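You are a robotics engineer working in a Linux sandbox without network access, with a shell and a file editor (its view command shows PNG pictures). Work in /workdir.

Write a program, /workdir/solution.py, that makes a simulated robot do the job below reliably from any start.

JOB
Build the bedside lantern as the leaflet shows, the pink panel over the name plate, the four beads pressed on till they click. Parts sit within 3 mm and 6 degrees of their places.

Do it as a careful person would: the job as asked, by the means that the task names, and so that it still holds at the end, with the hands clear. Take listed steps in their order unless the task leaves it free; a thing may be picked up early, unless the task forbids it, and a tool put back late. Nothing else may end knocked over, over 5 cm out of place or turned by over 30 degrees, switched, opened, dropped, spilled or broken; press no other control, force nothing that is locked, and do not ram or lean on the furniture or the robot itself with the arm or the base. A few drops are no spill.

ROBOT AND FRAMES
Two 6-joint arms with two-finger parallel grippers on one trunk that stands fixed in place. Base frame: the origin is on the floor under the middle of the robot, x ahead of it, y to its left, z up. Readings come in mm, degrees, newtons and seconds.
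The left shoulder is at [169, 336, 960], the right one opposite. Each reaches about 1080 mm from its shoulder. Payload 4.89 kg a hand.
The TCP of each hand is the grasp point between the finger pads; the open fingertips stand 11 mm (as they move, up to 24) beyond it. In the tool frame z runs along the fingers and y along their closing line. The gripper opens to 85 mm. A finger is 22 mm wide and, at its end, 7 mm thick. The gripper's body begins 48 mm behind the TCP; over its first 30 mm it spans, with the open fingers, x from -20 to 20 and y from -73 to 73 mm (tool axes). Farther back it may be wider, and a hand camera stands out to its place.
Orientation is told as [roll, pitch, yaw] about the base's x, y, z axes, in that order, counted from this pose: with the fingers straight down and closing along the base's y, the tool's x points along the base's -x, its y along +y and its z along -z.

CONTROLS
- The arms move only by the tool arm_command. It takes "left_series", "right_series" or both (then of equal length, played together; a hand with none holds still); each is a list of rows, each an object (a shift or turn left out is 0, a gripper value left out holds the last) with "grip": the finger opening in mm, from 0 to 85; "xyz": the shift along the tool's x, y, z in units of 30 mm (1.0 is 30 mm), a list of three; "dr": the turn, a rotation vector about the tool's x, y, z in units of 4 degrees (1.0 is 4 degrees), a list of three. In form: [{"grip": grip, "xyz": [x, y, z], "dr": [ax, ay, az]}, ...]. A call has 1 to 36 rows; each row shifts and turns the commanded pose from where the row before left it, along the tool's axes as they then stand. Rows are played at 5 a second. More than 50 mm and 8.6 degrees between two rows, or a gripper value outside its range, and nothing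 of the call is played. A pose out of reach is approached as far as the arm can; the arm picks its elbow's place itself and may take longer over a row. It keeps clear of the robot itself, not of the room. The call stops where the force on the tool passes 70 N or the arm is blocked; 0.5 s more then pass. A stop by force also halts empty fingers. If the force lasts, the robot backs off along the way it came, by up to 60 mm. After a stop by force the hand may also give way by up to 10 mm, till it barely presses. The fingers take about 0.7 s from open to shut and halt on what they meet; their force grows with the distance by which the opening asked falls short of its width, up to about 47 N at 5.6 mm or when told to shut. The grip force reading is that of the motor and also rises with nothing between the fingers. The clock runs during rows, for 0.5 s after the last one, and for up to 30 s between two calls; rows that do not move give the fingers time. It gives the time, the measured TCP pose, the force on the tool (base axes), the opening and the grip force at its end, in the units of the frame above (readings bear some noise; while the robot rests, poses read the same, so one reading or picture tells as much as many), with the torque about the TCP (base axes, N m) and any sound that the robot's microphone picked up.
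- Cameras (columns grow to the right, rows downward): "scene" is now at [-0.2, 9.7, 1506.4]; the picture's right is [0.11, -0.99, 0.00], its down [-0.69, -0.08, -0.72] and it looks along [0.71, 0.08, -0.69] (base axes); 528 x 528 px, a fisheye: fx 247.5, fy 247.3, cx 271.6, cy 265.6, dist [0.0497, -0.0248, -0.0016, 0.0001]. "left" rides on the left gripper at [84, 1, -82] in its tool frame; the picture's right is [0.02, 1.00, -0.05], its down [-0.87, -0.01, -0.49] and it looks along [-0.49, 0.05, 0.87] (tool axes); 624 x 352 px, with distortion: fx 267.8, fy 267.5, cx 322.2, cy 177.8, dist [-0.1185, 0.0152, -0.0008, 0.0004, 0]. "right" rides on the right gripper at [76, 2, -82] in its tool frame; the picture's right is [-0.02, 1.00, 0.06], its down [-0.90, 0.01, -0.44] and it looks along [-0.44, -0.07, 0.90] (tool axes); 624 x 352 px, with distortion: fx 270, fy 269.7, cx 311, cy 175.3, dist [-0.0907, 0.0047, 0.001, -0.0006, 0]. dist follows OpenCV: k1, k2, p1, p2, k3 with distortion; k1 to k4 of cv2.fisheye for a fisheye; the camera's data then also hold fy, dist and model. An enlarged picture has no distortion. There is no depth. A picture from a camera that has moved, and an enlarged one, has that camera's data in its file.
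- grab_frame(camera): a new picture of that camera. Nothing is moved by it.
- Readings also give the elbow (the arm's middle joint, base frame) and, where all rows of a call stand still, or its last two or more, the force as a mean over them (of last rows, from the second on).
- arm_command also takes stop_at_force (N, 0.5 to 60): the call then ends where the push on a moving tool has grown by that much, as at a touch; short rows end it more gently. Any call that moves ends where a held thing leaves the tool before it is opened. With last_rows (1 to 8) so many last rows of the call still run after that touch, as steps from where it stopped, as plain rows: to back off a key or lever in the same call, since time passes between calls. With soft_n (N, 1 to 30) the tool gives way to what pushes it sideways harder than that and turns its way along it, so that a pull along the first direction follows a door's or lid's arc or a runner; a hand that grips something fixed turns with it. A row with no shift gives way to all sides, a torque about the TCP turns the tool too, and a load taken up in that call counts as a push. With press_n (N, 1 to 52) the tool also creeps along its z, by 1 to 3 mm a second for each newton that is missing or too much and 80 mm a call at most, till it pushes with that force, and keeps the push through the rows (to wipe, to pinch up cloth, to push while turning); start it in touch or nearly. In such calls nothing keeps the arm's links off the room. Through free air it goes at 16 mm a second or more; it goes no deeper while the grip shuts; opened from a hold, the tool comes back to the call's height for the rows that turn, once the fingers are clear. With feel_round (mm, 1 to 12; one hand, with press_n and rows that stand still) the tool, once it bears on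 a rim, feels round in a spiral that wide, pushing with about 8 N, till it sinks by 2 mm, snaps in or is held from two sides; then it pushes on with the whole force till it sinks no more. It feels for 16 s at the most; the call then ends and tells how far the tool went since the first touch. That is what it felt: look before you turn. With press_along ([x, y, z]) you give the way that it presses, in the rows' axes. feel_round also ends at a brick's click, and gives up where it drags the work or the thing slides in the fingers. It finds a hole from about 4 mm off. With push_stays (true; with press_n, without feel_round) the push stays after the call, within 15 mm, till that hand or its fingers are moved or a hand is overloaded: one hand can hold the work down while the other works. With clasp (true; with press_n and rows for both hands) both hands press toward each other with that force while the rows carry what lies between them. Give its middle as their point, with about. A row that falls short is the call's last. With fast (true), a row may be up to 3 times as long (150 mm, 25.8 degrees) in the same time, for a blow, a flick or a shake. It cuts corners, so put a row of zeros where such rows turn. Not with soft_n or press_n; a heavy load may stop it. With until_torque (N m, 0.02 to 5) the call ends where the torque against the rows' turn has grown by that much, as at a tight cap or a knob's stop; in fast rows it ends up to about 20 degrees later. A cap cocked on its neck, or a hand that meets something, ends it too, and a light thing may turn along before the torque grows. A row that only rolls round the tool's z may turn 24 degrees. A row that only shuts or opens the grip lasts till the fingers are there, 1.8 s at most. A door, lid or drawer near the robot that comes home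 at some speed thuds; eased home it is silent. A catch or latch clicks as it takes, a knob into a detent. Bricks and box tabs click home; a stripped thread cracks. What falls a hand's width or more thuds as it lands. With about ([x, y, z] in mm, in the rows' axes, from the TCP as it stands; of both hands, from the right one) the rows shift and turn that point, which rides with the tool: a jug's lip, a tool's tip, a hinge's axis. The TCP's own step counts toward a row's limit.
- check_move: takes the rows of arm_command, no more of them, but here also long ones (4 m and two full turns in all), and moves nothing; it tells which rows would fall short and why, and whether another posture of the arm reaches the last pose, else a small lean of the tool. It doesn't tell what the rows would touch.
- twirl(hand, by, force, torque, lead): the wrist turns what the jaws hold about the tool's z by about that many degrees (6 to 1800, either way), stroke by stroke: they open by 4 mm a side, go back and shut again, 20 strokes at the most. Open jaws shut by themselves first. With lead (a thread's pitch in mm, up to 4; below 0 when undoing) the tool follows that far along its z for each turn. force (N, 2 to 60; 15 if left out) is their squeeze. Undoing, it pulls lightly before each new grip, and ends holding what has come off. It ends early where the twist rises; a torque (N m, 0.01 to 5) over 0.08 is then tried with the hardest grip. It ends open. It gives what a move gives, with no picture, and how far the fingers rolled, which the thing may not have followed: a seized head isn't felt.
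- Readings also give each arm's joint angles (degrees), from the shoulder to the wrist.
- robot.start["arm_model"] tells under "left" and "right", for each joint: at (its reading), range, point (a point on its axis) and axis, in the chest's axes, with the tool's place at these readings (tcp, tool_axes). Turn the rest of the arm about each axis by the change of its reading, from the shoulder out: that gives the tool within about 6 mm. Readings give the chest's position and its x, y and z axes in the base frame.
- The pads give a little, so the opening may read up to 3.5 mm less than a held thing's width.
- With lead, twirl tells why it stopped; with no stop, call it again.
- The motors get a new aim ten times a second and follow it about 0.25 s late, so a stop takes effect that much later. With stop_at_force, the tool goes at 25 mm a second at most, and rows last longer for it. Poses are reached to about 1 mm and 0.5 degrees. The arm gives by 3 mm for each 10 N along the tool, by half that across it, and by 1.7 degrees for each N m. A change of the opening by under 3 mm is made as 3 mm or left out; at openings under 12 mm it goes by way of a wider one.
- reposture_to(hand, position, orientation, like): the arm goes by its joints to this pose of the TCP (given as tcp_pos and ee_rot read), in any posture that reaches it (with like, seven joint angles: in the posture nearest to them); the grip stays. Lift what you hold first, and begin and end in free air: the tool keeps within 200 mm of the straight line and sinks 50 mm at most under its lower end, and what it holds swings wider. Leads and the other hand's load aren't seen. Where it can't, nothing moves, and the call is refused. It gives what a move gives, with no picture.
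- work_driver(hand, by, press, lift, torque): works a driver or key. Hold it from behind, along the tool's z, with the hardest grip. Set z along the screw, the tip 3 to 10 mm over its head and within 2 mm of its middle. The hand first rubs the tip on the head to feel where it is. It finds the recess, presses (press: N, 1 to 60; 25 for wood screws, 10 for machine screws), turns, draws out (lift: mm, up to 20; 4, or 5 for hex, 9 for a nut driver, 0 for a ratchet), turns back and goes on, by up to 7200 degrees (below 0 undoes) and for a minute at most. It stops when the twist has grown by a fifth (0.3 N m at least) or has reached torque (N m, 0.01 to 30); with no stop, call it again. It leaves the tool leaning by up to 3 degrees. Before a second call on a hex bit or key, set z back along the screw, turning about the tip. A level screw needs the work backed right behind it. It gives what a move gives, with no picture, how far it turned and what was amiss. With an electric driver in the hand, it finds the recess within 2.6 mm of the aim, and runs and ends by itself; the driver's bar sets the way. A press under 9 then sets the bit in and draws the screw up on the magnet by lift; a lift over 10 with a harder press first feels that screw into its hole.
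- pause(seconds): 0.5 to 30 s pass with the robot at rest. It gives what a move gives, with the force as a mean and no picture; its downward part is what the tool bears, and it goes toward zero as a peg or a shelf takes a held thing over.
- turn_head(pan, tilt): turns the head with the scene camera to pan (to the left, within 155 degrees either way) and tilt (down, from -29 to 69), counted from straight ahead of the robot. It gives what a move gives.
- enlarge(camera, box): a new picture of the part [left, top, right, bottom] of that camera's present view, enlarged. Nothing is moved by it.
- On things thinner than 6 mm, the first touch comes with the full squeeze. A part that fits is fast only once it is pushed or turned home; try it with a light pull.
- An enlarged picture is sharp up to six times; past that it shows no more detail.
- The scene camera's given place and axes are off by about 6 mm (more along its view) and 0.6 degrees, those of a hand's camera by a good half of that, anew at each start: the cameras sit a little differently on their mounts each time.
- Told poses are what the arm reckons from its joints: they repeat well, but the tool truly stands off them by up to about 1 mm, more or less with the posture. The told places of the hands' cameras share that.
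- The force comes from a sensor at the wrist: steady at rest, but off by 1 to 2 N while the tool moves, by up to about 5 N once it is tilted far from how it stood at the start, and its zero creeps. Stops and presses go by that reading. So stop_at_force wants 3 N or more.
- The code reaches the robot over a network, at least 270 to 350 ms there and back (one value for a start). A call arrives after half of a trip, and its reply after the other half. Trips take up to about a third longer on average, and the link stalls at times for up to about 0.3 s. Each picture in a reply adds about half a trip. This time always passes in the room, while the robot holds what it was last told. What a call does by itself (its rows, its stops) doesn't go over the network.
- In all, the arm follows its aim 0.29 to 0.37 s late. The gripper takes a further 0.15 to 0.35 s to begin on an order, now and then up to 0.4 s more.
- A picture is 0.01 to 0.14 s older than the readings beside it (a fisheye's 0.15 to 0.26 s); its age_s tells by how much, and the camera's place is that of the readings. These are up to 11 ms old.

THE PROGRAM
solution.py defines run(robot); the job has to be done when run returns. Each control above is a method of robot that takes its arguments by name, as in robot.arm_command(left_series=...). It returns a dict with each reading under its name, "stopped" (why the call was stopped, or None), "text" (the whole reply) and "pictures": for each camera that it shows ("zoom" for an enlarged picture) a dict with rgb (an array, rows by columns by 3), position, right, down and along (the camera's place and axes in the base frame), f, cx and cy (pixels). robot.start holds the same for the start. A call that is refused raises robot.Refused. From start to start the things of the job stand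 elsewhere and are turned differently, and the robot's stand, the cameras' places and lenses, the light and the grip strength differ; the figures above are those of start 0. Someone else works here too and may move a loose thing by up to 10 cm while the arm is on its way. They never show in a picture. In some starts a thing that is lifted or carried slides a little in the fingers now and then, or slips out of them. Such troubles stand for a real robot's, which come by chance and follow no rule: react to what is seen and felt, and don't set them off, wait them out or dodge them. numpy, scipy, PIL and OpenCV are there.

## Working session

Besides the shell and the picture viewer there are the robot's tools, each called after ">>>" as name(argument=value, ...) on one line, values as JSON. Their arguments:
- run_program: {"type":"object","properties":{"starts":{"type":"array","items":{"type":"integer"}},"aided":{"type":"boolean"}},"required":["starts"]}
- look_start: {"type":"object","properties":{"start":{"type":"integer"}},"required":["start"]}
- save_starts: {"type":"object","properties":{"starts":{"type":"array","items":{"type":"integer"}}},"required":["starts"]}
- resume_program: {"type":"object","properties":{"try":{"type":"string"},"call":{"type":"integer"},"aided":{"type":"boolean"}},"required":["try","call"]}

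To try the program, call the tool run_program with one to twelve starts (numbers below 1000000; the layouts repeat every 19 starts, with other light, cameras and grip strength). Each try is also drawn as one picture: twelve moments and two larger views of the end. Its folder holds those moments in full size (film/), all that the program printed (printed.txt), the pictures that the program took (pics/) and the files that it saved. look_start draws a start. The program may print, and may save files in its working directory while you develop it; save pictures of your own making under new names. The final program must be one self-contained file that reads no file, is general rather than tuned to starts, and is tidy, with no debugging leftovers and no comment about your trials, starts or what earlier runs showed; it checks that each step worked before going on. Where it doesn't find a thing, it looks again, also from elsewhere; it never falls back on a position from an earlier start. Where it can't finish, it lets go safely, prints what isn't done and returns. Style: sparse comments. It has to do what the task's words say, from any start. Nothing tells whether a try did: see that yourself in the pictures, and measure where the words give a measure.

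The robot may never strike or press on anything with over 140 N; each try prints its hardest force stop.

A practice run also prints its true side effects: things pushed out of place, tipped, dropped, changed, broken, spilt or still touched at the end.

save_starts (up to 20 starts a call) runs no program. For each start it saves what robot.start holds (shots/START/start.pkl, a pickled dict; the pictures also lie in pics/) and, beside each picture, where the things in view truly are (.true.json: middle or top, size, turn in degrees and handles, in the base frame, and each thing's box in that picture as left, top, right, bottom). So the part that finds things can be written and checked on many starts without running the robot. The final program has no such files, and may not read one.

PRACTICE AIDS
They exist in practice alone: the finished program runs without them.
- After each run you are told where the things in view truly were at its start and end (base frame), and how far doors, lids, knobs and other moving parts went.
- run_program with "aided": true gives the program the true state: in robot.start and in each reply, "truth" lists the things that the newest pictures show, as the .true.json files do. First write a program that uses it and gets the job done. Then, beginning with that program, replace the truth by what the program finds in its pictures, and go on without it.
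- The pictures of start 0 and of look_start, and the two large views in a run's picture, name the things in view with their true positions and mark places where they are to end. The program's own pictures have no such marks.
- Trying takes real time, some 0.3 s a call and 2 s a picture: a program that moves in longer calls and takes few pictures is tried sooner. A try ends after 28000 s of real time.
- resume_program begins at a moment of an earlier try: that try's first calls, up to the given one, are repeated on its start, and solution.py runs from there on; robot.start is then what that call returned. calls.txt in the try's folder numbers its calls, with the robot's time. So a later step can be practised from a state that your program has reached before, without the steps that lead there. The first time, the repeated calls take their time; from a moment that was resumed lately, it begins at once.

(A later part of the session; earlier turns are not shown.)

View /workdir/m.jpg

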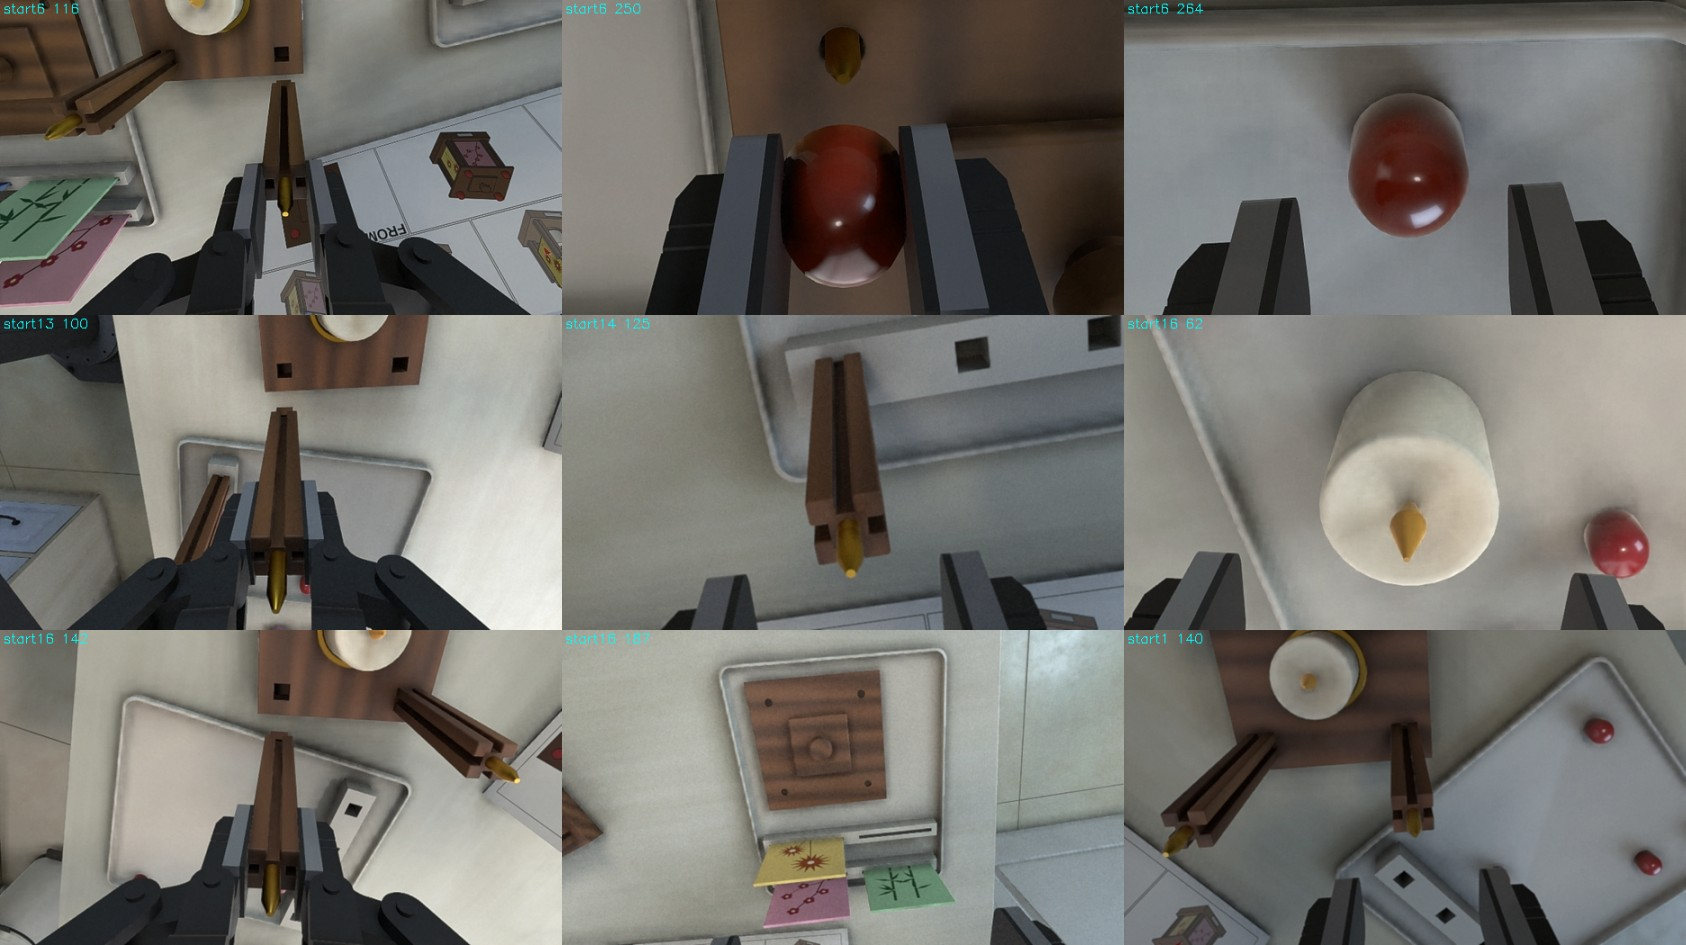

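```bash
cd /workdir && ls -la . src dev runs | head -120 && wc -l src/* && cat build.sh lg.sh
```

```text
.:
total 2732
drwxr-xr-x  9 agent agent    4096 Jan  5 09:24 .
drwxr-xr-x 22 root  root     4096 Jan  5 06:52 ..
drwxr-xr-x  2 agent agent    4096 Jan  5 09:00 __pycache__
-rwxr-xr-x  1 agent agent     217 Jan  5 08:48 build.sh
drwxr-xr-x  2 agent agent    4096 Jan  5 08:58 dev
-rwxr-xr-x  1 agent agent     234 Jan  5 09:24 lg.sh
-rw-r--r--  1 agent agent  235786 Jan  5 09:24 m.jpg
-rw-r--r--  1 agent agent 2426721 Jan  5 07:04 m.png
-rw-r--r--  1 agent agent     622 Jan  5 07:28 mont.py
-rw-r--r--  1 agent agent     583 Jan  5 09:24 ov.py
drwxr-xr-x  2 agent agent    4096 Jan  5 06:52 pics
drwxr-xr-x 28 agent agent    4096 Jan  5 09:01 runs
drwxr-xr-x 21 agent agent    4096 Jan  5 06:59 shots
-rw-r--r--  1 agent agent   68439 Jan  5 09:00 solution.py
drwxr-xr-x  2 agent agent    4096 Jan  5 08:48 src
drwxr-xr-x  3 agent agent    4096 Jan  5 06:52 start0
-rw-r--r--  1 agent agent     698 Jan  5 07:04 summ.py
-rw-r--r--  1 agent agent     827 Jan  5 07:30 summ2.py

dev:
total 92
drwxr-xr-x 2 agent agent 4096 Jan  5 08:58 .
drwxr-xr-x 9 agent agent 4096 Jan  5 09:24 ..
-rw-r--r-- 1 agent agent  642 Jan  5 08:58 calls.py
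-rw-r--r-- 1 agent agent 2198 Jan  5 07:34 e1.py
-rw-r--r-- 1 agent agent 3695 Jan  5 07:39 e2.py
-rw-r--r-- 1 agent agent 1993 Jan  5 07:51 e3.py
-rw-r--r-- 1 agent agent  936 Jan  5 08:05 lay.py
-rw-r--r-- 1 agent agent 3462 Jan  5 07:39 lib0.py
-rw-r--r-- 1 agent agent 6375 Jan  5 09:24 off.py
-rw-r--r-- 1 agent agent  840 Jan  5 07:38 t1.py
-rw-r--r-- 1 agent agent 1169 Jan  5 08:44 t10.py
-rw-r--r-- 1 agent agent 1262 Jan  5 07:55 t2.py
-rw-r--r-- 1 agent agent  752 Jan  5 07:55 t3.py
-rw-r--r-- 1 agent agent 1139 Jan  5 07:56 t4.py
-rw-r--r-- 1 agent agent  871 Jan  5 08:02 t5.py
-rw-r--r-- 1 agent agent  801 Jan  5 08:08 t6.py
-rw-r--r-- 1 agent agent 1027 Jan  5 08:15 t7.py
-rw-r--r-- 1 agent agent 1018 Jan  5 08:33 t8.py
-rw-r--r-- 1 agent agent 1173 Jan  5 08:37 t9.py
-rw-r--r-- 1 agent agent 4238 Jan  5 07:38 v0.py
-rw-r--r-- 1 agent agent 3012 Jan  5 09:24 z_dev.py

runs:
total 112
drwxr-xr-x 28 agent agent 4096 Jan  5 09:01 .
drwxr-xr-x  9 agent agent 4096 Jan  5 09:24 ..
drwxr-xr-x  4 agent agent 4096 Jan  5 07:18 002_start0
drwxr-xr-x  4 agent agent 4096 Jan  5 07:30 003_start1
drwxr-xr-x  4 agent agent 4096 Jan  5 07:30 003_start19
drwxr-xr-x  4 agent agent 4096 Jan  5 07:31 003_start26
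drwxr-xr-x  4 agent agent 4096 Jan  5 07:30 003_start5
drwxr-xr-x  4 agent agent 4096 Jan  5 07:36 004_start4
drwxr-xr-x  4 agent agent 4096 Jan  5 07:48 005_start4
drwxr-xr-x  4 agent agent 4096 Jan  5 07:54 006_start20
drwxr-xr-x  4 agent agent 4096 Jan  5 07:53 006_start21
drwxr-xr-x  4 agent agent 4096 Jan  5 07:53 006_start22
drwxr-xr-x  4 agent agent 4096 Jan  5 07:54 006_start23
drwxr-xr-x  4 agent agent 4096 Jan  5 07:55 006_start24
drwxr-xr-x  4 agent agent 4096 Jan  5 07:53 006_start25
drwxr-xr-x  4 agent agent 4096 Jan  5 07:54 006_start27
drwxr-xr-x  4 agent agent 4096 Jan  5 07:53 006_start28
drwxr-xr-x  4 agent agent 4096 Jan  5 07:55 006_start38
drwxr-xr-x  4 agent agent 4096 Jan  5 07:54 006_start45
drwxr-xr-x  4 agent agent 4096 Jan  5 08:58 007_start0
drwxr-xr-x  4 agent agent 4096 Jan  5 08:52 007_start1
drwxr-xr-x  4 agent agent 4096 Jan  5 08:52 007_start6
drwxr-xr-x  4 agent agent 4096 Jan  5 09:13 008_start1
drwxr-xr-x  4 agent agent 4096 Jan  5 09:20 008_start12
drwxr-xr-x  4 agent agent 4096 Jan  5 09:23 008_start13
drwxr-xr-x  4 agent agent 4096 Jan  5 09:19 008_start14
drwxr-xr-x  4 agent agent 4096 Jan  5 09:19 008_start16
drwxr-xr-x  4 agent agent 4096 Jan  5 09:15 008_start6

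src:
total 80
drwxr-xr-x 2 agent agent  4096 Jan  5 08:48 .
drwxr-xr-x 9 agent agent  4096 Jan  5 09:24 ..
-rw-r--r-- 1 agent agent  9514 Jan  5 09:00 a_geom.py
-rw-r--r-- 1 agent agent 11361 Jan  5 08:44 b_vision.py
-rw-r--r-- 1 agent agent  6937 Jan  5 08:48 c_find.py
-rw-r--r-- 1 agent agent  7973 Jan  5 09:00 d_world.py
-rw-r--r-- 1 agent agent  6964 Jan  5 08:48 e_robot.py
-rw-r--r-- 1 agent agent 23797 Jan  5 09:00 f_build.py
  222 src/a_geom.py
  221 src/b_vision.py
  144 src/c_find.py
  159 src/d_world.py
  148 src/e_robot.py
  472 src/f_build.py
 1366 total
#!/bin/bash
cd /workdir
if [ "$1" = final ]; then cat src/[a-y]_*.py | grep -v '^\s*trace(' > solution.py; else cat src/[a-y]_*.py dev/z_dev.py > solution.py; fi
python3 -m py_compile solution.py && wc -l solution.py
#!/bin/bash
# lg.sh run from to [exclude]
awk -v a=$2 -v b=$3 '$1>=a && $1<=b && $2 ~ /s$/' /workdir/runs/$1/printed.txt | grep -v "${4:- found }" | sed 's/  */ /g; s/^\([0-9]*\) [0-9]*s/\1/; s/\[ /[/g; s/ \]/]/g' | cut -c1-${W:-170}
```

```bash
cd /workdir && cat src/a_geom.py src/b_vision.py
```

```text
"""Builds the bedside lantern as its leaflet shows.

Poses are 4x4 matrices in the robot's base frame (mm, degrees). A part's origin is the middle of
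its foot. A hand's frame has its origin at the TCP, z toward the wrist and the camera on the -x side.
"""
import collections
import functools
import itertools

import cv2
import numpy as np
from numpy.linalg import inv, norm
from scipy.ndimage import gaussian_filter1d
from scipy.spatial import ConvexHull
from scipy.spatial.transform import Rotation

# The kit's measures at its nominal size; the actual size is measured on the base.
BASE_HALF, BASE_TOP, RING, PITCH = 66.0, 28.0, 5.7, 48.0
TENON, POST_TOP, PIN_TIP = 18.0, 134.0, 150.5
PANEL_HALF, PANEL_TOP = 42.5, 112.0
ROOF_HALF, ROOF_PLATE, PLINTH_TOP, ROOF_TOP = 69.0, 6.0, 14.0, 32.0
CANDLE_BODY, CANDLE_TOP, BEAD_TOP = 45.0, 65.5, 18.5
TRAY_FLOOR, RIM, RACK = 4.0, 11.0, 25.0
CORNERS = ((1, 1), (-1, 1), (-1, -1), (1, -1))
PANELS = ("blue", "green", "yellow", "pink")
PARTS = ("candle", "post", *PANELS, "roof", "bead")
FRONT, RIGHT, BACK, LEFT = 0, 90, 180, 270

# height, width between the jaws, height of the fingertips in the grip, length of the way into
# its place, turn that leaves it the same, tilt it may stand at, step of the search for it
Kind = collections.namedtuple("Kind", "height width tips entry symmetry wobble grid")
KINDS = {
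    "base": Kind(BASE_TOP, 0, 0, 0, 90, 0, 6),
    "candle": Kind(CANDLE_TOP, 44, 17, RING, 7.5, 0, 2),
    "post": Kind(PIN_TIP, 18, 102, TENON, 90, 1, 2.5),
    "roof": Kind(ROOF_TOP, 24, PLINTH_TOP + 1.5, PIN_TIP - POST_TOP, 90, 0.3, 6),
    "bead": Kind(BEAD_TOP, 17.5, 2.5, PIN_TIP - POST_TOP - ROOF_PLATE, 7.5, 0, 2.5),
    **dict.fromkeys(PANELS, Kind(PANEL_TOP, 3, 82, POST_TOP - TENON, 180, 2.5, 4)),
}

# How far a fitted part may sit off its place: x, y, z, roll, pitch, yaw.
PLAY = {"candle": (0.7, 0.7, 0, 0, 0, 0), "post": (0, 0, 0, 1, 1, 1), "roof": (1.5, 1.5, 0, 0, 0, 1.5),
        "bead": (1.5, 1.5, 0, 0, 0, 0), **dict.fromkeys(PANELS, (0, 0.7, 0, 0.7, 0, 0))}

# The leaflet's page: its dark figures (middle, half size, squareness), the cells of the panel
# steps, and where a cell shows the part's icon and the panel on each side.
SHEET_LEAN = 28.0
FIGURES = (((-154, 221), (46, 29), 1.4), ((-26, 55), (29, 38), 2.5), ((126, 54), (35, 35), 8))
PANEL_CELLS = ((150, 234), (-152, 143), (-51, 143), (50, 144))
ICON, PANEL_SPOTS = (41, 34), {BACK: (3, 9), LEFT: (-11, 5), RIGHT: (14, 1), FRONT: (-8, -3)}

# A usual table's height, only to aim the first looks; the true height is felt.
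TABLE_GUESS = 740.0
TABLE_TINT = (1.025, 1.02, 0.955)

# Least hue, greatest hue and least saturation, with the wood's hue set to 20 degrees.
COLOURS = {
    "wood": (4, 32, 0.24), "brass": (31, 62, 0.52), "red": (-14, 9, 0.42),
    "pink": (-65, -4, 0.15), "yellow": (38, 70, 0.3), "green": (80, 175, 0.13),
    "blue": (190, 245, 0.25),
}


# Geometry

def pose(x=0.0, y=0.0, z=0.0, roll=0.0, pitch=0.0, yaw=0.0):
    angles = np.radians([roll, pitch, yaw])
    (cr, cp, cy), (sr, sp, sy) = np.cos(angles), np.sin(angles)
    return np.array([[cy * cp, cy * sp * sr - sy * cr, cy * sp * cr + sy * sr, x],
                     [sy * cp, sy * sp * sr + cy * cr, sy * sp * cr - cy * sr, y],
                     [-sp, cp * sr, cp * cr, z],
                     [0, 0, 0, 1.0]])


def scaling(factor):
    return np.diag([factor, factor, factor, 1.0])


def apply(T, points):
    return np.asarray(points, float) @ T[:3, :3].T + T[:3, 3]


def apply_all(poses, points):
    return points @ poses[:, :3, :3].transpose(0, 2, 1) + poses[:, None, :3, 3]


def raised(T, height):
    return pose(z=height) @ T


def wrap(angle, period=360.0):
    return (angle + period / 2) % period - period / 2


def heading(vector):
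    return float(np.degrees(np.arctan2(vector[1], vector[0])))


def yaw_of(T):
    return heading((T[0, 0] + T[1, 1], T[1, 0] - T[0, 1]))


def tilt_of(T):
    return float(np.degrees(np.arccos(np.clip(T[2, 2], -1, 1))))


def turn_vector(T):
    return Rotation.from_matrix(T[:3, :3]).as_rotvec(degrees=True)


def gap(A, B):
    return float(norm(A[:3, 3] - B[:3, 3]))


def box(xs, ys, zs):
    return np.array(list(itertools.product(xs, ys, zs)), float)


def slab(half, low, high):
    return box((-half, half), (-half, half), (low, high))


def lathe(*profile):
    a = np.linspace(0, 2 * np.pi, 28, endpoint=False)
    return np.vstack([np.c_[r * np.cos(a), r * np.sin(a), np.full_like(a, z)] for r, z in profile])


class Solid:
    """A convex piece of a model or, given a normal, the flat mouth of a hole in that colour."""

    def __init__(self, points, colour=None, weight=1.0, normal=None, dark=False):
        self.points = np.asarray(points, float)
        self.colour, self.weight, self.dark = colour, weight, dark
        self.normal = None if normal is None else np.asarray(normal, float)
        self.centre = self.points.mean(0)
        self.radius = norm(self.points - self.centre, axis=1).max()
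        if normal is None:
            self.planes = np.unique(ConvexHull(self.points).equations.round(6), axis=0)

    def hides(self, eye, points, margin):
        rays = points - eye
        nearest = np.clip(rays @ (self.centre - eye) / (rays * rays).sum(1), 0, 1)
        hidden = norm(eye + rays * nearest[:, None] - self.centre, axis=1) < self.radius + margin
        if hidden.any():
            start = self.planes[:, :3] @ eye + self.planes[:, 3] - margin
            rate = rays[hidden] @ self.planes[:, :3].T + 1e-9
            cross = -start / rate
            enter = np.where(rate < 0, cross, 0).max(1)
            hidden[hidden] = enter < np.where(rate > 0, cross, 1).min(1)
        return hidden

    def distances(self, points):
        return (points @ self.planes[:, :3].T + self.planes[:, 3]).max(1)

    def cloud(self):
        """Points spread over the surface."""
        step = 5.0 if self.radius < 150 else 15.0
        axes = [np.linspace(low, high, int((high - low) / step) + 2)
                for low, high in zip(self.points.min(0), self.points.max(0))]
        grid = box(*axes)
        depth = -self.distances(grid)
        return np.vstack([self.points, grid[(depth > -0.01) & (depth < step * 0.7)]])


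@functools.lru_cache(None)
def model_of(kind, size):
    def solid(points, *args, **kwargs):
        return Solid(points * size, *args, **kwargs)

    up = (0, 0, 1)
    corners = [np.array([x * PITCH, y * PITCH, 0]) for x, y in CORNERS]
    if kind == "base":
        return [solid(slab(BASE_HALF, 0, BASE_TOP), "wood"),
                solid(lathe((26.6, BASE_TOP), (26.6, BASE_TOP + RING)), "brass", 0.5),
                *(solid(slab(6.2, BASE_TOP, BASE_TOP) + c, "wood", 2, up, True) for c in corners)]
    if kind == "candle":
        return [solid(lathe((1.5, CANDLE_BODY), (4.2, 51.5), (0.7, CANDLE_TOP)), "flame", 2),
                solid(lathe((21, 0), (22, 1), (22, CANDLE_BODY - 1), (21, CANDLE_BODY)), "wax", 0.7)]
    if kind == "post":
        groove = box((8.8,), (-2.6, 2.6), (TENON, POST_TOP))
        faces = [pose(yaw=a) for a in (0, 90, 180, 270)]
        return [solid(lathe((3, POST_TOP), (3, PIN_TIP - 5), (1, PIN_TIP)), "brass", 3),
                solid(slab(8.9, TENON, POST_TOP), "wood"),
                solid(np.vstack([slab(4, 0, 0), slab(5.9, 3, TENON)]), "wood"),
                *(solid(apply(F, groove), "wood", 0.5, F[:3, 0], True) for F in faces)]
    if kind == "roof":
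        return [solid(slab(ROOF_HALF, 0, ROOF_PLATE), "wood"),
                solid(slab(30, ROOF_PLATE, PLINTH_TOP)),
                solid(lathe((12, PLINTH_TOP), (12, 28), (4, ROOF_TOP))),
                *(solid(lathe((3.8, ROOF_PLATE)) + c, "wood", 0.5, up) for c in corners)]
    if kind == "bead":
        return [solid(lathe((8, 0), (9, 1), (9, 12), (8, 15), (5.5, 17.3), (1, BEAD_TOP)), "red")]
    if kind in PANELS:
        return [solid(box((-PANEL_HALF, PANEL_HALF), (-1.5, 1.5), (0, PANEL_TOP)), kind)]
    if kind == "rack":
        return [solid(box((-50, 50), (-14, 14), (-5, RACK - 5)))]
    if kind == "leaflet":
        return [Solid(np.vstack([box((-210, 210), (0, 195), (0,)), box((-210, 210), (95, 135), (268,))]))]
    racks = ((67, 103),) if kind == "post tray" else ((45, 68), (92, 115))
    return [*(solid(box((-115, 115), (131 * side, 135 * side), (0, RIM))) for side in (1, -1)),
            *(solid(box((111 * side, 115 * side), (-135, 135), (0, RIM))) for side in (1, -1)),
            *(solid(box((-106, 106), rack, (0, RACK))) for rack in racks)]


def tip_length(opening):
    """How far the fingertips stand beyond the TCP."""
    return np.sqrt(57.15 ** 2 - (opening / 2 - 5.5) ** 2) - 33.7


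@functools.lru_cache(None)
def hand_model(opening):
    """The fingers with their links, the gripper's body, the camera and the wrist."""
    y, z = opening / 2, -tip_length(opening)
    finger = [box((-11, 11), (y, y + 7.4), (z, z + 37.5)),
              box((-8, 8), (y + 7, y + 14), (z + 7, z + 45)),
              np.vstack([box((-19.5, 19.5), (y + 1.5, y + 14), (z + 39,)),
                         box((-19.5, 19.5), (y + 31,), (z + 50,)),
                         box((-19.5, 19.5), (7, 54 + y * 0.45), (82,))])]
    rest = [box((-20, 20), (-40, 40), (48, 78)), box((-100, -40), (-16, 16), (68, 120)),
            box((20, 58), (-20, 20), (65, 110)), lathe((42, 78), (42, 190)), lathe((62, 190), (62, 300))]
    return [Solid(p * (1, side, 1)) for p in finger for side in (1, -1)] + [Solid(p) for p in rest]


# Vision

def camera_pose(picture):
    T = np.eye(4)
    left, _, right = np.linalg.svd(np.c_[picture["right"], picture["down"], picture["along"]])
    T[:3, :3], T[:3, 3] = left @ right, picture["position"]
    return T


def ramp(values, middle, width):
    return np.clip((values - middle) / width + 0.5, 0, 1)


def sample(image, pixels):
    """The image's values at an array of pixel positions; zero outside."""
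    flat = np.clip(pixels.reshape(-1, 2), -9, 9999).astype(np.float32)
    padded = np.pad(flat, ((0, 1024 - len(flat) % 1024), (0, 0))).reshape(-1, 1024, 2)
    values = cv2.remap(image, padded, None, cv2.INTER_LINEAR)
    return values.reshape(-1, *image.shape[2:])[:len(flat)].reshape(pixels.shape[:-1] + image.shape[2:])


class View:
    """An undistorted picture with its camera's pose and the bodies that stand in front of it."""

    def __init__(self, picture, camera, blockers=()):
        self.picture, self.camera, self.blockers = picture, camera, list(blockers)
        self.told = camera_pose(picture)
        self.focal, self.middle = picture["f"], np.array([picture["cx"], picture["cy"]])
        self.extent = np.array(picture["rgb"].shape[1::-1])
        self.refresh()

    def refresh(self):
        self.pose = self.told @ self.camera.correction
        self.eye, self.inverse = self.pose[:3, 3], inv(self.pose)
        self.rgb = (self.picture["rgb"] / self.camera.gains).astype(np.float32)
        self.hsv = cv2.cvtColor(cv2.GaussianBlur(self.rgb, (0, 0), 0.8) / 255, cv2.COLOR_RGB2HSV)
        self.masks = {}

    def project(self, points):
        local = apply(self.inverse, points)
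        return self.middle + self.focal * local[..., :2] / np.maximum(local[..., 2:], 5.0)

    def on_level(self, pixels, height):
        rays = np.c_[(pixels - self.middle) / self.focal, np.ones(len(pixels))] @ self.pose[:3, :3].T
        return self.eye + rays * ((height - self.eye[2]) / np.minimum(rays[:, 2:], -1e-3))

    def shows(self, pixels):
        return ((pixels > 4) & (pixels < self.extent - 5)).all(-1)

    def pixel_size(self, points):
        return np.maximum(apply(self.inverse, points)[..., 2], 5.0) / self.focal

    def mask(self, colour):
        """How well each pixel fits a colour, from 0 to 1."""
        if colour not in self.masks:
            hue, saturation, value = np.moveaxis(self.hsv, 2, 0)
            if colour == "wax":
                mask = ramp(-saturation, -0.33, 0.1) * ramp(value, 0.18, 0.1)
            elif colour == "pad":
                mask = ramp(-value, -0.5, 0.2) * (1 - self.mask("wood"))
            elif colour == "flame":
                mask = ramp(-abs(wrap(hue - self.camera.hue_shift - 40)), -17, 6) * ramp(saturation, 0.5, 0.15)
            else:
                low, high, least = COLOURS[colour]
                off = abs(wrap(hue - self.camera.hue_shift - (low + high) / 2))
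                mask = ramp(-off, (low - high) / 2, 6) * ramp(saturation, least, least / 3)
                mask *= ramp(saturation * value, 0.04, 0.03)
            self.masks[colour] = mask.astype(np.float32)
        return self.masks[colour]

    def colour_at(self, colour, points):
        return sample(self.mask(colour), self.project(points))


class Outline:
    """Points on the visible contours of a model, in the model's frame."""

    def __init__(self, view, model, T, blockers=(), spacing=5.0):
        self.view, self.model = view, model
        eye = apply(inv(T), view.eye)
        points, tangents, owners = [np.zeros((0, 3))], [np.zeros((0, 3))], [np.zeros(0, int)]
        for index, solid in enumerate(model):
            if solid.colour is None or not self.faces(solid, eye):
                continue
            pixels = view.project(apply(T, solid.points)).astype(np.float32)
            ring = cv2.convexHull(pixels, returnPoints=False)[:, 0]
            ring = ring if solid.normal is None else ring[::-1]
            after = np.roll(ring, -1)
            lengths = norm(pixels[after] - pixels[ring], axis=1) + 1e-6
            ends = np.cumsum(lengths)
            count = int(np.clip(ends[-1] / spacing, 12, 900 / spacing))
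            along = (np.arange(count) + 0.5) / count * ends[-1]
            side = np.searchsorted(ends, along)
            steps = solid.points[after[side]] - solid.points[ring[side]]
            found = solid.points[after[side]] - steps * ((ends[side] - along) / lengths[side])[:, None]
            free = np.ones(count, bool)
            for other in model:
                if other is not solid and other.normal is None:
                    free &= ~other.hides(eye, found, -0.25)
            points.append(found[free])
            tangents.append(steps[free] / (norm(steps[free], axis=1, keepdims=True) + 1e-9))
            owners.append(np.full(free.sum(), index))
        points, tangents, owners = np.vstack(points), np.vstack(tangents), np.concatenate(owners)
        weights = np.array([solid.weight for solid in model])[owners]
        world = apply(T, points)
        seen = view.shows(view.project(world))
        for other_model, other_pose in [*view.blockers, *blockers]:
            back = inv(other_pose)
            for solid in other_model:
                if solid.normal is None and seen.any():
                    seen[seen] = ~solid.hides(apply(back, view.eye), apply(back, world[seen]), 0.8)
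        self.visible = weights[seen].sum() / max(weights.sum(), 1e-6)
        self.points, self.tangents = points[seen], tangents[seen]
        self.owners, self.weights = owners[seen], weights[seen]
        outward = np.cross(self.tangents, self.points - eye)
        self.outward = outward / (norm(outward, axis=1, keepdims=True) + 1e-9)

    @staticmethod
    def faces(solid, eye):
        if solid.normal is None:
            return True
        sight = eye - solid.centre
        return sight[2] > 0 if solid.normal[2] else sight @ solid.normal > 0.8 * norm(sight[:2]) + 15

    def scores(self, poses, depth):
        """For each pose: how well the model's colours fill the contour and end at it."""
        total, weight, factor = np.zeros(len(poses)), 1e-6, 1.0
        for index, solid in enumerate(self.model):
            points, outward = self.points[self.owners == index], self.outward[self.owners == index]
            if solid.normal is not None or not len(points):
                continue
            if solid.colour == "wax":
                inner = np.vstack([points + share * (solid.centre - points) for share in (0.2, 0.4, 0.6)])
                factor = ramp(self.view.colour_at("wax", apply_all(poses, inner)).mean(1), 0.75, 0.3)
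                continue
            inside, outside = (self.view.colour_at(solid.colour, apply_all(poses, points + way * outward)).sum(1)
                               for way in (-depth, depth))
            total += solid.weight * (inside - outside)
            weight += solid.weight * len(points)
        return factor * total / weight

    def snap(self, T, reach):
        """Finds the picture's edge across the contour at each point, within reach (mm)."""
        view, world = self.view, apply(T, self.points)
        pixels = view.project(world)
        along = view.project(apply(T, self.points + 0.1 * self.tangents)) - pixels
        along /= norm(along, axis=1, keepdims=True) + 1e-9
        self.across = np.c_[along[:, 1], -along[:, 0]]
        self.grain = view.pixel_size(world)
        self.span = np.clip(reach / self.grain, 2.5, 70)
        steps = np.arange(-int(self.span.max()) - 6, int(self.span.max()) + 7)
        line = pixels[:, None] + self.across[:, None] * steps[:, None]
        profile = np.mean([sample(view.rgb, line + k * along[:, None]) for k in (-2, -1, 0, 1, 2)], 0)
        slope = gaussian_filter1d(profile, 1.0, axis=1, order=1)
        strength = norm(slope, axis=2) * view.shows(line)
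        fitness = np.zeros_like(strength)
        for index, solid in enumerate(self.model):
            own = self.owners == index
            if own.any():
                colour = sample(view.mask(solid.colour), line[own])
                inside = np.maximum(np.roll(colour, 2, 1), np.roll(colour, 4, 1))
                if solid.dark:
                    fitness[own] = inside * (slope[own].sum(2) < 0)
                elif solid.normal is not None or solid.colour in ("wax", "pad"):
                    fitness[own] = inside
                else:
                    fitness[own] = inside * (1 - 0.8 * np.roll(colour, -3, 1))
        peak = (strength >= np.roll(strength, 1, 1)) & (strength > np.roll(strength, -1, 1))
        quality = np.sqrt(np.clip(strength - 1.2, 0, 25)) * fitness * peak
        near = np.clip(1 - 0.5 * (steps / self.span[:, None]) ** 2, 0, 1) * (abs(steps) <= self.span[:, None])
        rows, best = np.arange(len(pixels)), (quality * near)[:, 1:-1].argmax(1) + 1
        before, top, after = (strength[rows, best + k] for k in (-1, 0, 1))
        shift = np.clip(0.5 * (before - after) / np.minimum(before - 2 * top + after, -1e-6), -1, 1)
        self.edges = pixels + self.across * (steps[best] + shift)[:, None]
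        self.trust = np.clip(quality[rows, best] / 1.8, 0, 1) * (near[rows, best] > 0)

    def misses(self, T):
        return ((self.view.project(apply(T, self.points)) - self.edges) * self.across).sum(1)

    def support(self, T, owner=None):
        """The share of the visible contour, or of one solid's, that lies on a fitting edge."""
        own = self.weights * (1 if owner is None else self.owners == owner)
        if np.count_nonzero(own) < 4:
            return 0.0
        close = abs(self.misses(T)) < np.maximum(1.2, 0.5 / self.grain)
        return float((close * self.trust) @ own / own.sum())


def fit(items, spread, reach=5.0):
    """Fits numbers, each within about its spread of zero, so that the models meet their edges.

    An item is (view, model, function from the numbers to the model's pose, blockers).
    Gives the numbers and the items' outlines.
    """
    spread = np.asarray(spread, float)
    x, free = np.zeros(len(spread)), np.flatnonzero(spread)
    for distance in (reach, 0.7 * reach, 0.4 * reach, min(0.25 * reach, 1.5), 0.6):
        outlines = [Outline(view, model, place(x), blockers) for view, model, place, blockers in items]
        used = [(o, item[2]) for o, item in zip(outlines, items) if len(o.points)]
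        if not used:
            break
        for outline, place in used:
            outline.snap(place(x), distance)

        def misses(numbers):
            return np.concatenate([o.misses(place(numbers)) for o, place in used])

        trust = np.concatenate([o.trust * o.weights for o, _ in used])
        span = np.concatenate([o.span for o, _ in used])
        noise = np.concatenate([np.maximum(1.0, 0.25 / o.grain) for o, _ in used])
        start = misses(x)
        slopes = np.array([misses(x + 0.01 * spread * (np.arange(len(x)) == i)) - start for i in free]).T * 100
        step = np.zeros(len(free))
        for tolerance in (1, 0.5, 0.3, 0.2, 0.15, 0.15):
            weight = trust / noise ** 2 / (1 + ((start + slopes @ step) / (0.3 + tolerance * span)) ** 2)
            step = -np.linalg.solve(slopes.T @ (slopes * weight[:, None]) + np.eye(len(free)),
                                    slopes.T @ (start * weight) + x[free] / spread[free])
        x[free] += step * spread[free]
    return x, outlines
```

```bash
cd /workdir && cat src/c_find.py src/d_world.py
```

```text
# Finding things

class Thing:
    """A part or a fixture. Its slot is its place on the base, once it has been put there."""

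    def __init__(self, kind, size, T, slot=None):
        self.kind, self.size, self.pose, self.slot = kind, size, T, slot
        self.model = model_of(kind, size)
        self.sure = True

    @property
    def body(self):
        return self.model, self.pose

    @property
    def points(self):
        return apply(self.pose, np.vstack([solid.points for solid in self.model]))

    @property
    def cloud(self):
        return apply(self.pose, np.vstack([solid.cloud for solid in self.model if solid.normal is None]))

    @property
    def middle(self):
        return apply(self.pose, (0, 0, KINDS[self.kind].height * self.size / 2))

    @property
    def upright(self):
        return tilt_of(self.pose) < 20

    def around(self, margin):
        return (self.points[:, None] + slab(margin, 0, 0)).reshape(-1, 3)

    def blockers(self, others):
        """What may hide it: the other things, and a rack round its foot."""
        bodies = [other.body for other in others if other is not self]
        if self.slot is None and self.upright and self.kind in ("post", *PANELS):
            bodies.append((model_of("rack", self.size), self.pose))
        return bodies

    def refit(self, views, others, reach=5.0, depth=0.7):
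        """Fits the pose of a loose thing; gives how much of it is in view and how well that agrees."""
        tilt = KINDS[self.kind].wobble if self.upright else 1.0
        turn = 0 if self.upright and self.kind in ("bead", "candle") else 6
        middle, start, blockers = self.middle, self.pose, self.blockers(others)

        def place(x):
            return pose(*(middle + x[:3]), *x[3:]) @ pose(*-middle) @ start

        x, outlines = fit([(view, self.model, place, blockers) for view in views],
                          (reach, reach, depth, tilt, tilt, turn), reach)
        self.pose = place(x)
        return judge(outlines, self.pose)

    def contrast(self, view, others=()):
        outline = Outline(view, *self.body, self.blockers(others))
        depth = max(0.6 * KINDS[self.kind].grid, 2.2 * view.pixel_size(self.middle))
        return outline.scores(self.pose[None], depth)[0] * min(1, 0.6 + outline.visible)


def judge(outlines, T):
    shares = np.array([outline.visible for outline in outlines])
    return shares.max(), shares @ [outline.support(T) for outline in outlines] / max(shares.sum(), 1e-6)


def guesses(view, kind, size, rests, level, most):
    """The likeliest (score, thing) pairs for a kind of part that rests on a level in one of some poses."""
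    model, found = model_of(kind, size), []
    step = KINDS[kind].grid
    pixels = np.argwhere(view.mask(model[0].colour) > 0.5)[:, ::-1]
    for height, group in itertools.groupby(rests, lambda rest: round(apply(rest, model[0].centre)[2])):
        spots = view.on_level(pixels, level + height)[:, :2]
        spots = spots[(spots[:, 0] > 250) & (spots[:, 0] < 1150) & (abs(spots[:, 1]) < 900)]
        cells = np.unique(np.round(spots / step) @ (1, 1j)) * step
        tiles = np.round(cells / (0.25 * (view.eye[2] - level)))
        for tile, rest in itertools.product(np.unique(tiles), group):
            own = cells[tiles == tile]
            poses = np.repeat(raised(rest, level)[None], len(own), 0)
            poses[:, :2, 3] += np.c_[own.real, own.imag] - apply(rest, model[0].centre)[:2]
            typical = Thing(kind, size, poses.mean(0))
            outline = Outline(view, *typical.body, typical.blockers(()), spacing=10)
            if outline.visible > 0.25:
                scores = outline.scores(poses, 0.8 * step)
                found += [(scores[i], poses[i]) for i in np.argsort(-scores)[:12 * most] if scores[i] > 0.25]
    peaks = []
    for score, T in sorted(found, key=lambda entry: -entry[0]):
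        if len(peaks) < 3 * most and all(gap(T, thing.pose) > 10 for thing in peaks):
            peaks.append(Thing(kind, size, T))
    return sorted(((thing.contrast(view), thing) for thing in peaks), key=lambda entry: -entry[0])[:most]


def standing(kind):
    return [pose(yaw=yaw) for yaw in np.arange(0, KINDS[kind].symmetry, 22.5 if kind == "post" else 7.5)]


def sheet_pose(x, y, level, yaw):
    """The leaflet's sheet: x to the right from the middle of its foot, y up the page."""
    return pose(x, y, level, yaw=yaw) @ pose(roll=90 - SHEET_LEAN)


def find_leaflet(view, level):
    """Gives how well the three dark figures match, and the leaflet's x, y and yaw."""
    inner = box((-0.7, 0, 0.7), (-0.7, 0, 0.7), (0,))
    angles = np.arange(12) * np.pi / 6
    rim = np.c_[np.cos(angles), np.sin(angles), 0 * angles]
    shade = np.log(view.rgb.mean(2) + 10)

    def match(trials):
        poses = np.array([sheet_pose(x, y, level, yaw) for x, y, yaw in trials])
        contrasts = []
        for middle, half, power in FIGURES:
            edge = rim / norm(rim, power, axis=1, keepdims=True) * (*half, 0)
            light, dark = (sample(shade, view.project(apply_all(poses, points + (*middle, 0))))
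                           for points in (edge + 5 * rim, np.vstack([edge - 4 * rim, inner * (*half, 0) / 2])))
            contrasts.append((light.mean(1) - dark.mean(1)) * (dark.min(1) > 1))
        scores = np.mean(contrasts, 0) + np.min(contrasts, 0)
        return scores.max() / 2, trials[scores.argmax()]

    first = apply(sheet_pose(0, 0, level, 0), (*FIGURES[0][0], 0))
    spots = view.on_level(np.argwhere(view.mask("wood") > 0.5)[:, ::-1], first[2])[:, :2]
    spots = np.unique(np.round(np.vstack([spots, (0, 0)]) / 10), axis=0) * 10
    score, best = match(np.array([(*(spot - apply(pose(yaw=yaw), first)[:2]), yaw)
                                  for yaw in range(-135, -44, 3) for spot in spots]))
    for step in (4, 2, 1):
        score, best = match(best + box(*[np.arange(-2, 3)] * 3) * (step, step, step / 3))
    return score, best


def read_leaflet(view, sheet):
    """The (colour, side) of each of the four panel steps, or None if they can't be made out."""
    def share(colour, cell, spot, half):
        points = box(np.linspace(-half, half, 7), np.linspace(-8, 8, 7), (0,)) + (*np.add(cell, spot), 0)
        return view.colour_at(colour, apply(sheet, points)).mean()

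    marks = [{(colour, side): share(colour, cell, spot, 5) + 2 * share(colour, cell, ICON, 7)
              for colour in PANELS for side, spot in PANEL_SPOTS.items()} for cell in PANEL_CELLS]
    readings = [tuple(zip(colours, sides)) for colours in itertools.permutations(PANELS)
                for sides in itertools.permutations(PANEL_SPOTS)]
    ranked = sorted((sum(mark[step] for mark, step in zip(marks, reading)), reading)
                    for reading in readings if ("pink", FRONT) in reading)
    trace("leaflet", ranked[-1], ranked[-2][0])
    return ranked[-1][1] if ranked[-1][0] - ranked[-2][0] > 0.3 else None


class World:
    """What is known of the table: the lantern so far, the loose parts, the trays and the leaflet."""

    def __init__(self, base):
        self.base = base
        self.fitted, self.loose, self.fixtures = [], [], []
        self.held = None

    @property
    def size(self):
        return self.base.size

    @property
    def level(self):
        return self.base.pose[2, 3]

    @property
    def things(self):
        return [self.base, *self.fitted, *self.loose, *self.fixtures]

    def known(self, *kinds):
        return [thing for thing in self.loose if thing.kind in kinds and thing.sure]

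    def left_over(self, kind):
        used = sum(thing.kind == kind for thing in [*self.fitted, self.held] if thing)
        return (4 if kind in ("post", "bead") else 1) - used

    def missing(self, kinds=PARTS):
        return [kind for kind in kinds if len(self.known(kind)) < self.left_over(kind)]

    def track(self, view, reach):
        """Updates the loose things in view; one that isn't there any more stays as an obstacle only."""
        for thing in self.loose:
            if view.shows(view.project(thing.middle)):
                before = thing.pose
                visible, support = thing.refit([view], [t for t in self.things if t.sure], reach)
                if visible > 0.7:
                    thing.sure = support > 0.4
                if visible < 0.5 or support < 0.5:
                    thing.pose = before

    def discover(self, view, kinds=PARTS, rests=standing, floor=None):
        """Looks for those of the given kinds that are missing."""
        candidates = []
        for kind in self.missing(kinds):
            height = (7 if kind == "post" else 6 if kind in PANELS else TRAY_FLOOR) if floor is None else floor
            candidates += guesses(view, kind, self.size, rests(kind), self.level + height * self.size, 10)
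        candidates = [thing for score, thing in sorted(candidates, key=lambda entry: -entry[0]) if score > 0.25]
        for least, thing in itertools.product((0.85, 0.76, 0.67), candidates):
            others = [other for other in self.things if other.sure]
            if not self.missing([thing.kind]) or self.taken(thing, others):
                continue
            visible, support = thing.refit([view], others, 5, 0.3)
            quality = (support + thing.contrast(view, others)) / 2
            if visible > 0.3 and quality > least and not self.taken(thing, others):
                trace("  found", thing.kind, thing.pose[:3, 3], "visible %.2f support %.2f quality %.2f" % (visible, support, quality))
                self.loose.append(thing)
                same = [other for other in self.loose if other.kind == thing.kind]
                if len(same) > self.left_over(thing.kind):
                    self.loose.remove(min(same, key=lambda other: (other.sure, gap(other.pose, thing.pose))))

    @staticmethod
    def taken(thing, others):
        return any(norm(thing.middle - other.middle) < (60 if {thing.kind, other.kind} == {"roof", "base"} else 12)
                   for other in others if other.kind in KINDS)

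    def add_trays(self):
        """Infers each tray from the parts that stand in its racks."""
        for name, racked, places, others, room in (
                ("post tray", ["post"], box((-78, -26, 26, 78), (85,), (0,)), ["candle", "bead"], (104, 100)),
                ("panel tray", PANELS, box((-52.5, 52.5), (56.5, 103.5), (0,)), ["roof"], (20, 20))):
            racked, others = self.known(*racked), self.known(*others)
            if len(racked) < 2 or not others:
                continue
            places, feet = places * self.size, np.array([(*thing.pose[:2, 3], self.level) for thing in racked])

            def misfit(T):
                offsets = norm(apply(T, places) - feet[:, None], axis=2).min(1)
                outside = abs(apply(inv(T), [t.middle for t in others])[:, :2] / self.size + (0, 45)) - room
                return np.minimum(offsets, 15).sum() + np.clip(outside, 0, 15).sum()

            best = min((pose(*a, yaw=heading(b - a) - heading(d - c)) @ pose(*-c)
                        for a, b in itertools.combinations(feet, 2)
                        for c, d in itertools.permutations(places, 2)), key=misfit)
            self.fixtures = [thing for thing in self.fixtures if thing.kind != name] + [Thing(name, self.size, best)]
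            for thing, foot in zip(racked, feet):
                if thing.kind == "post" and norm(apply(best, places) - foot, axis=1).min() < 8:
                    thing.pose = pose(*thing.pose[:3, 3], yaw=yaw_of(best))

    def cloud(self, but=None):
        return np.vstack([thing.cloud for thing in self.things if thing is not but])

    def sight_lantern(self, view, reach=3.0):
        """Fits the base and the play of the parts on it; tells whether they are there."""
        parts, start = [self.base, *self.fitted], self.base.pose
        spread = np.concatenate([(2, 2, 0.4, 0, 0, 1.5), *(PLAY[part.kind] for part in self.fitted)])

        def placer(index):
            if index == 0:
                return lambda x: start @ pose(*x[:6])
            return lambda x: start @ pose(*x[:6]) @ parts[index].slot @ pose(*x[6 * index:6 * index + 6])

        others = [thing for thing in [*self.things, self.held] if thing]
        items = [(view, part.model, placer(i), part.blockers(others)) for i, part in enumerate(parts)]
        x, outlines = fit(items, spread, reach)
        poses = [item[2](x) for item in items]
        shares = [outline.weights.sum() for outline in outlines]
        support = np.dot(shares, [o.support(T) for o, T in zip(outlines, poses)]) / (sum(shares) + 1)
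        trace("  lantern %.2f" % support, x[:6], " ".join(p.kind[:2] + "%.1f/%.2f" % judge([o], T) for p, o, T in zip(parts, outlines, poses) if o.visible > 0.1))
        if support < 0.4:
            return False
        for part, T, outline in zip(parts, poses, outlines):
            part.pose = T
            if outline.visible > 0.25:
                part.sure = outline.support(T) > 0.3 or part is self.base
        return True

    def find_lantern(self, view):
        top = next((part for part in self.fitted if part.kind == "roof"), self.base)
        for _, found in guesses(view, top.kind, self.size, standing("base"), top.pose[2, 3], 6):
            if gap(found.pose, top.pose) < 160:
                found.refit([view], [], 6, 0)
                turn = wrap(yaw_of(found.pose) - yaw_of(top.pose), 90)
                change = pose(*found.pose[:3, 3], yaw=turn) @ pose(*-top.pose[:3, 3])
                self.shift_lantern(change)
                if self.sight_lantern(view):
                    return True
                self.shift_lantern(inv(change))
        return False

    def shift_lantern(self, change):
        for part in [self.base, *self.fitted]:
            part.pose = change @ part.pose

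    def mouth(self, slot):
        """A slot's pose as the tops of the posts round it now stand."""
        T = self.base.pose @ slot
        top = (0, 0, (POST_TOP + 6) * self.size)
        posts = [part for part in self.fitted
                 if part.kind == "post" and norm((part.slot - slot)[:2, 3]) < 1.5 * PITCH * self.size]
        if not posts:
            return T
        meant = apply(inv(slot), [apply(post.slot, top) for post in posts])[:, :2] @ (1, 1j)
        actual = apply(inv(T), [apply(post.pose, top) for post in posts])[:, :2] @ (1, 1j)
        turn = np.angle(actual @ meant.conj(), deg=True) if len(posts) > 1 else 0.0
        return T @ pose(actual.mean().real, actual.mean().imag, yaw=turn)


def clearance(bodies, cloud):
    least = 40.0
    for model, T in bodies:
        local = apply(inv(T), cloud)
        for solid in model:
            near = local[abs(local - solid.centre).max(1) < solid.radius + 40]
            if solid.normal is None and len(near):
                least = min(least, solid.distances(near).min())
    return least
```

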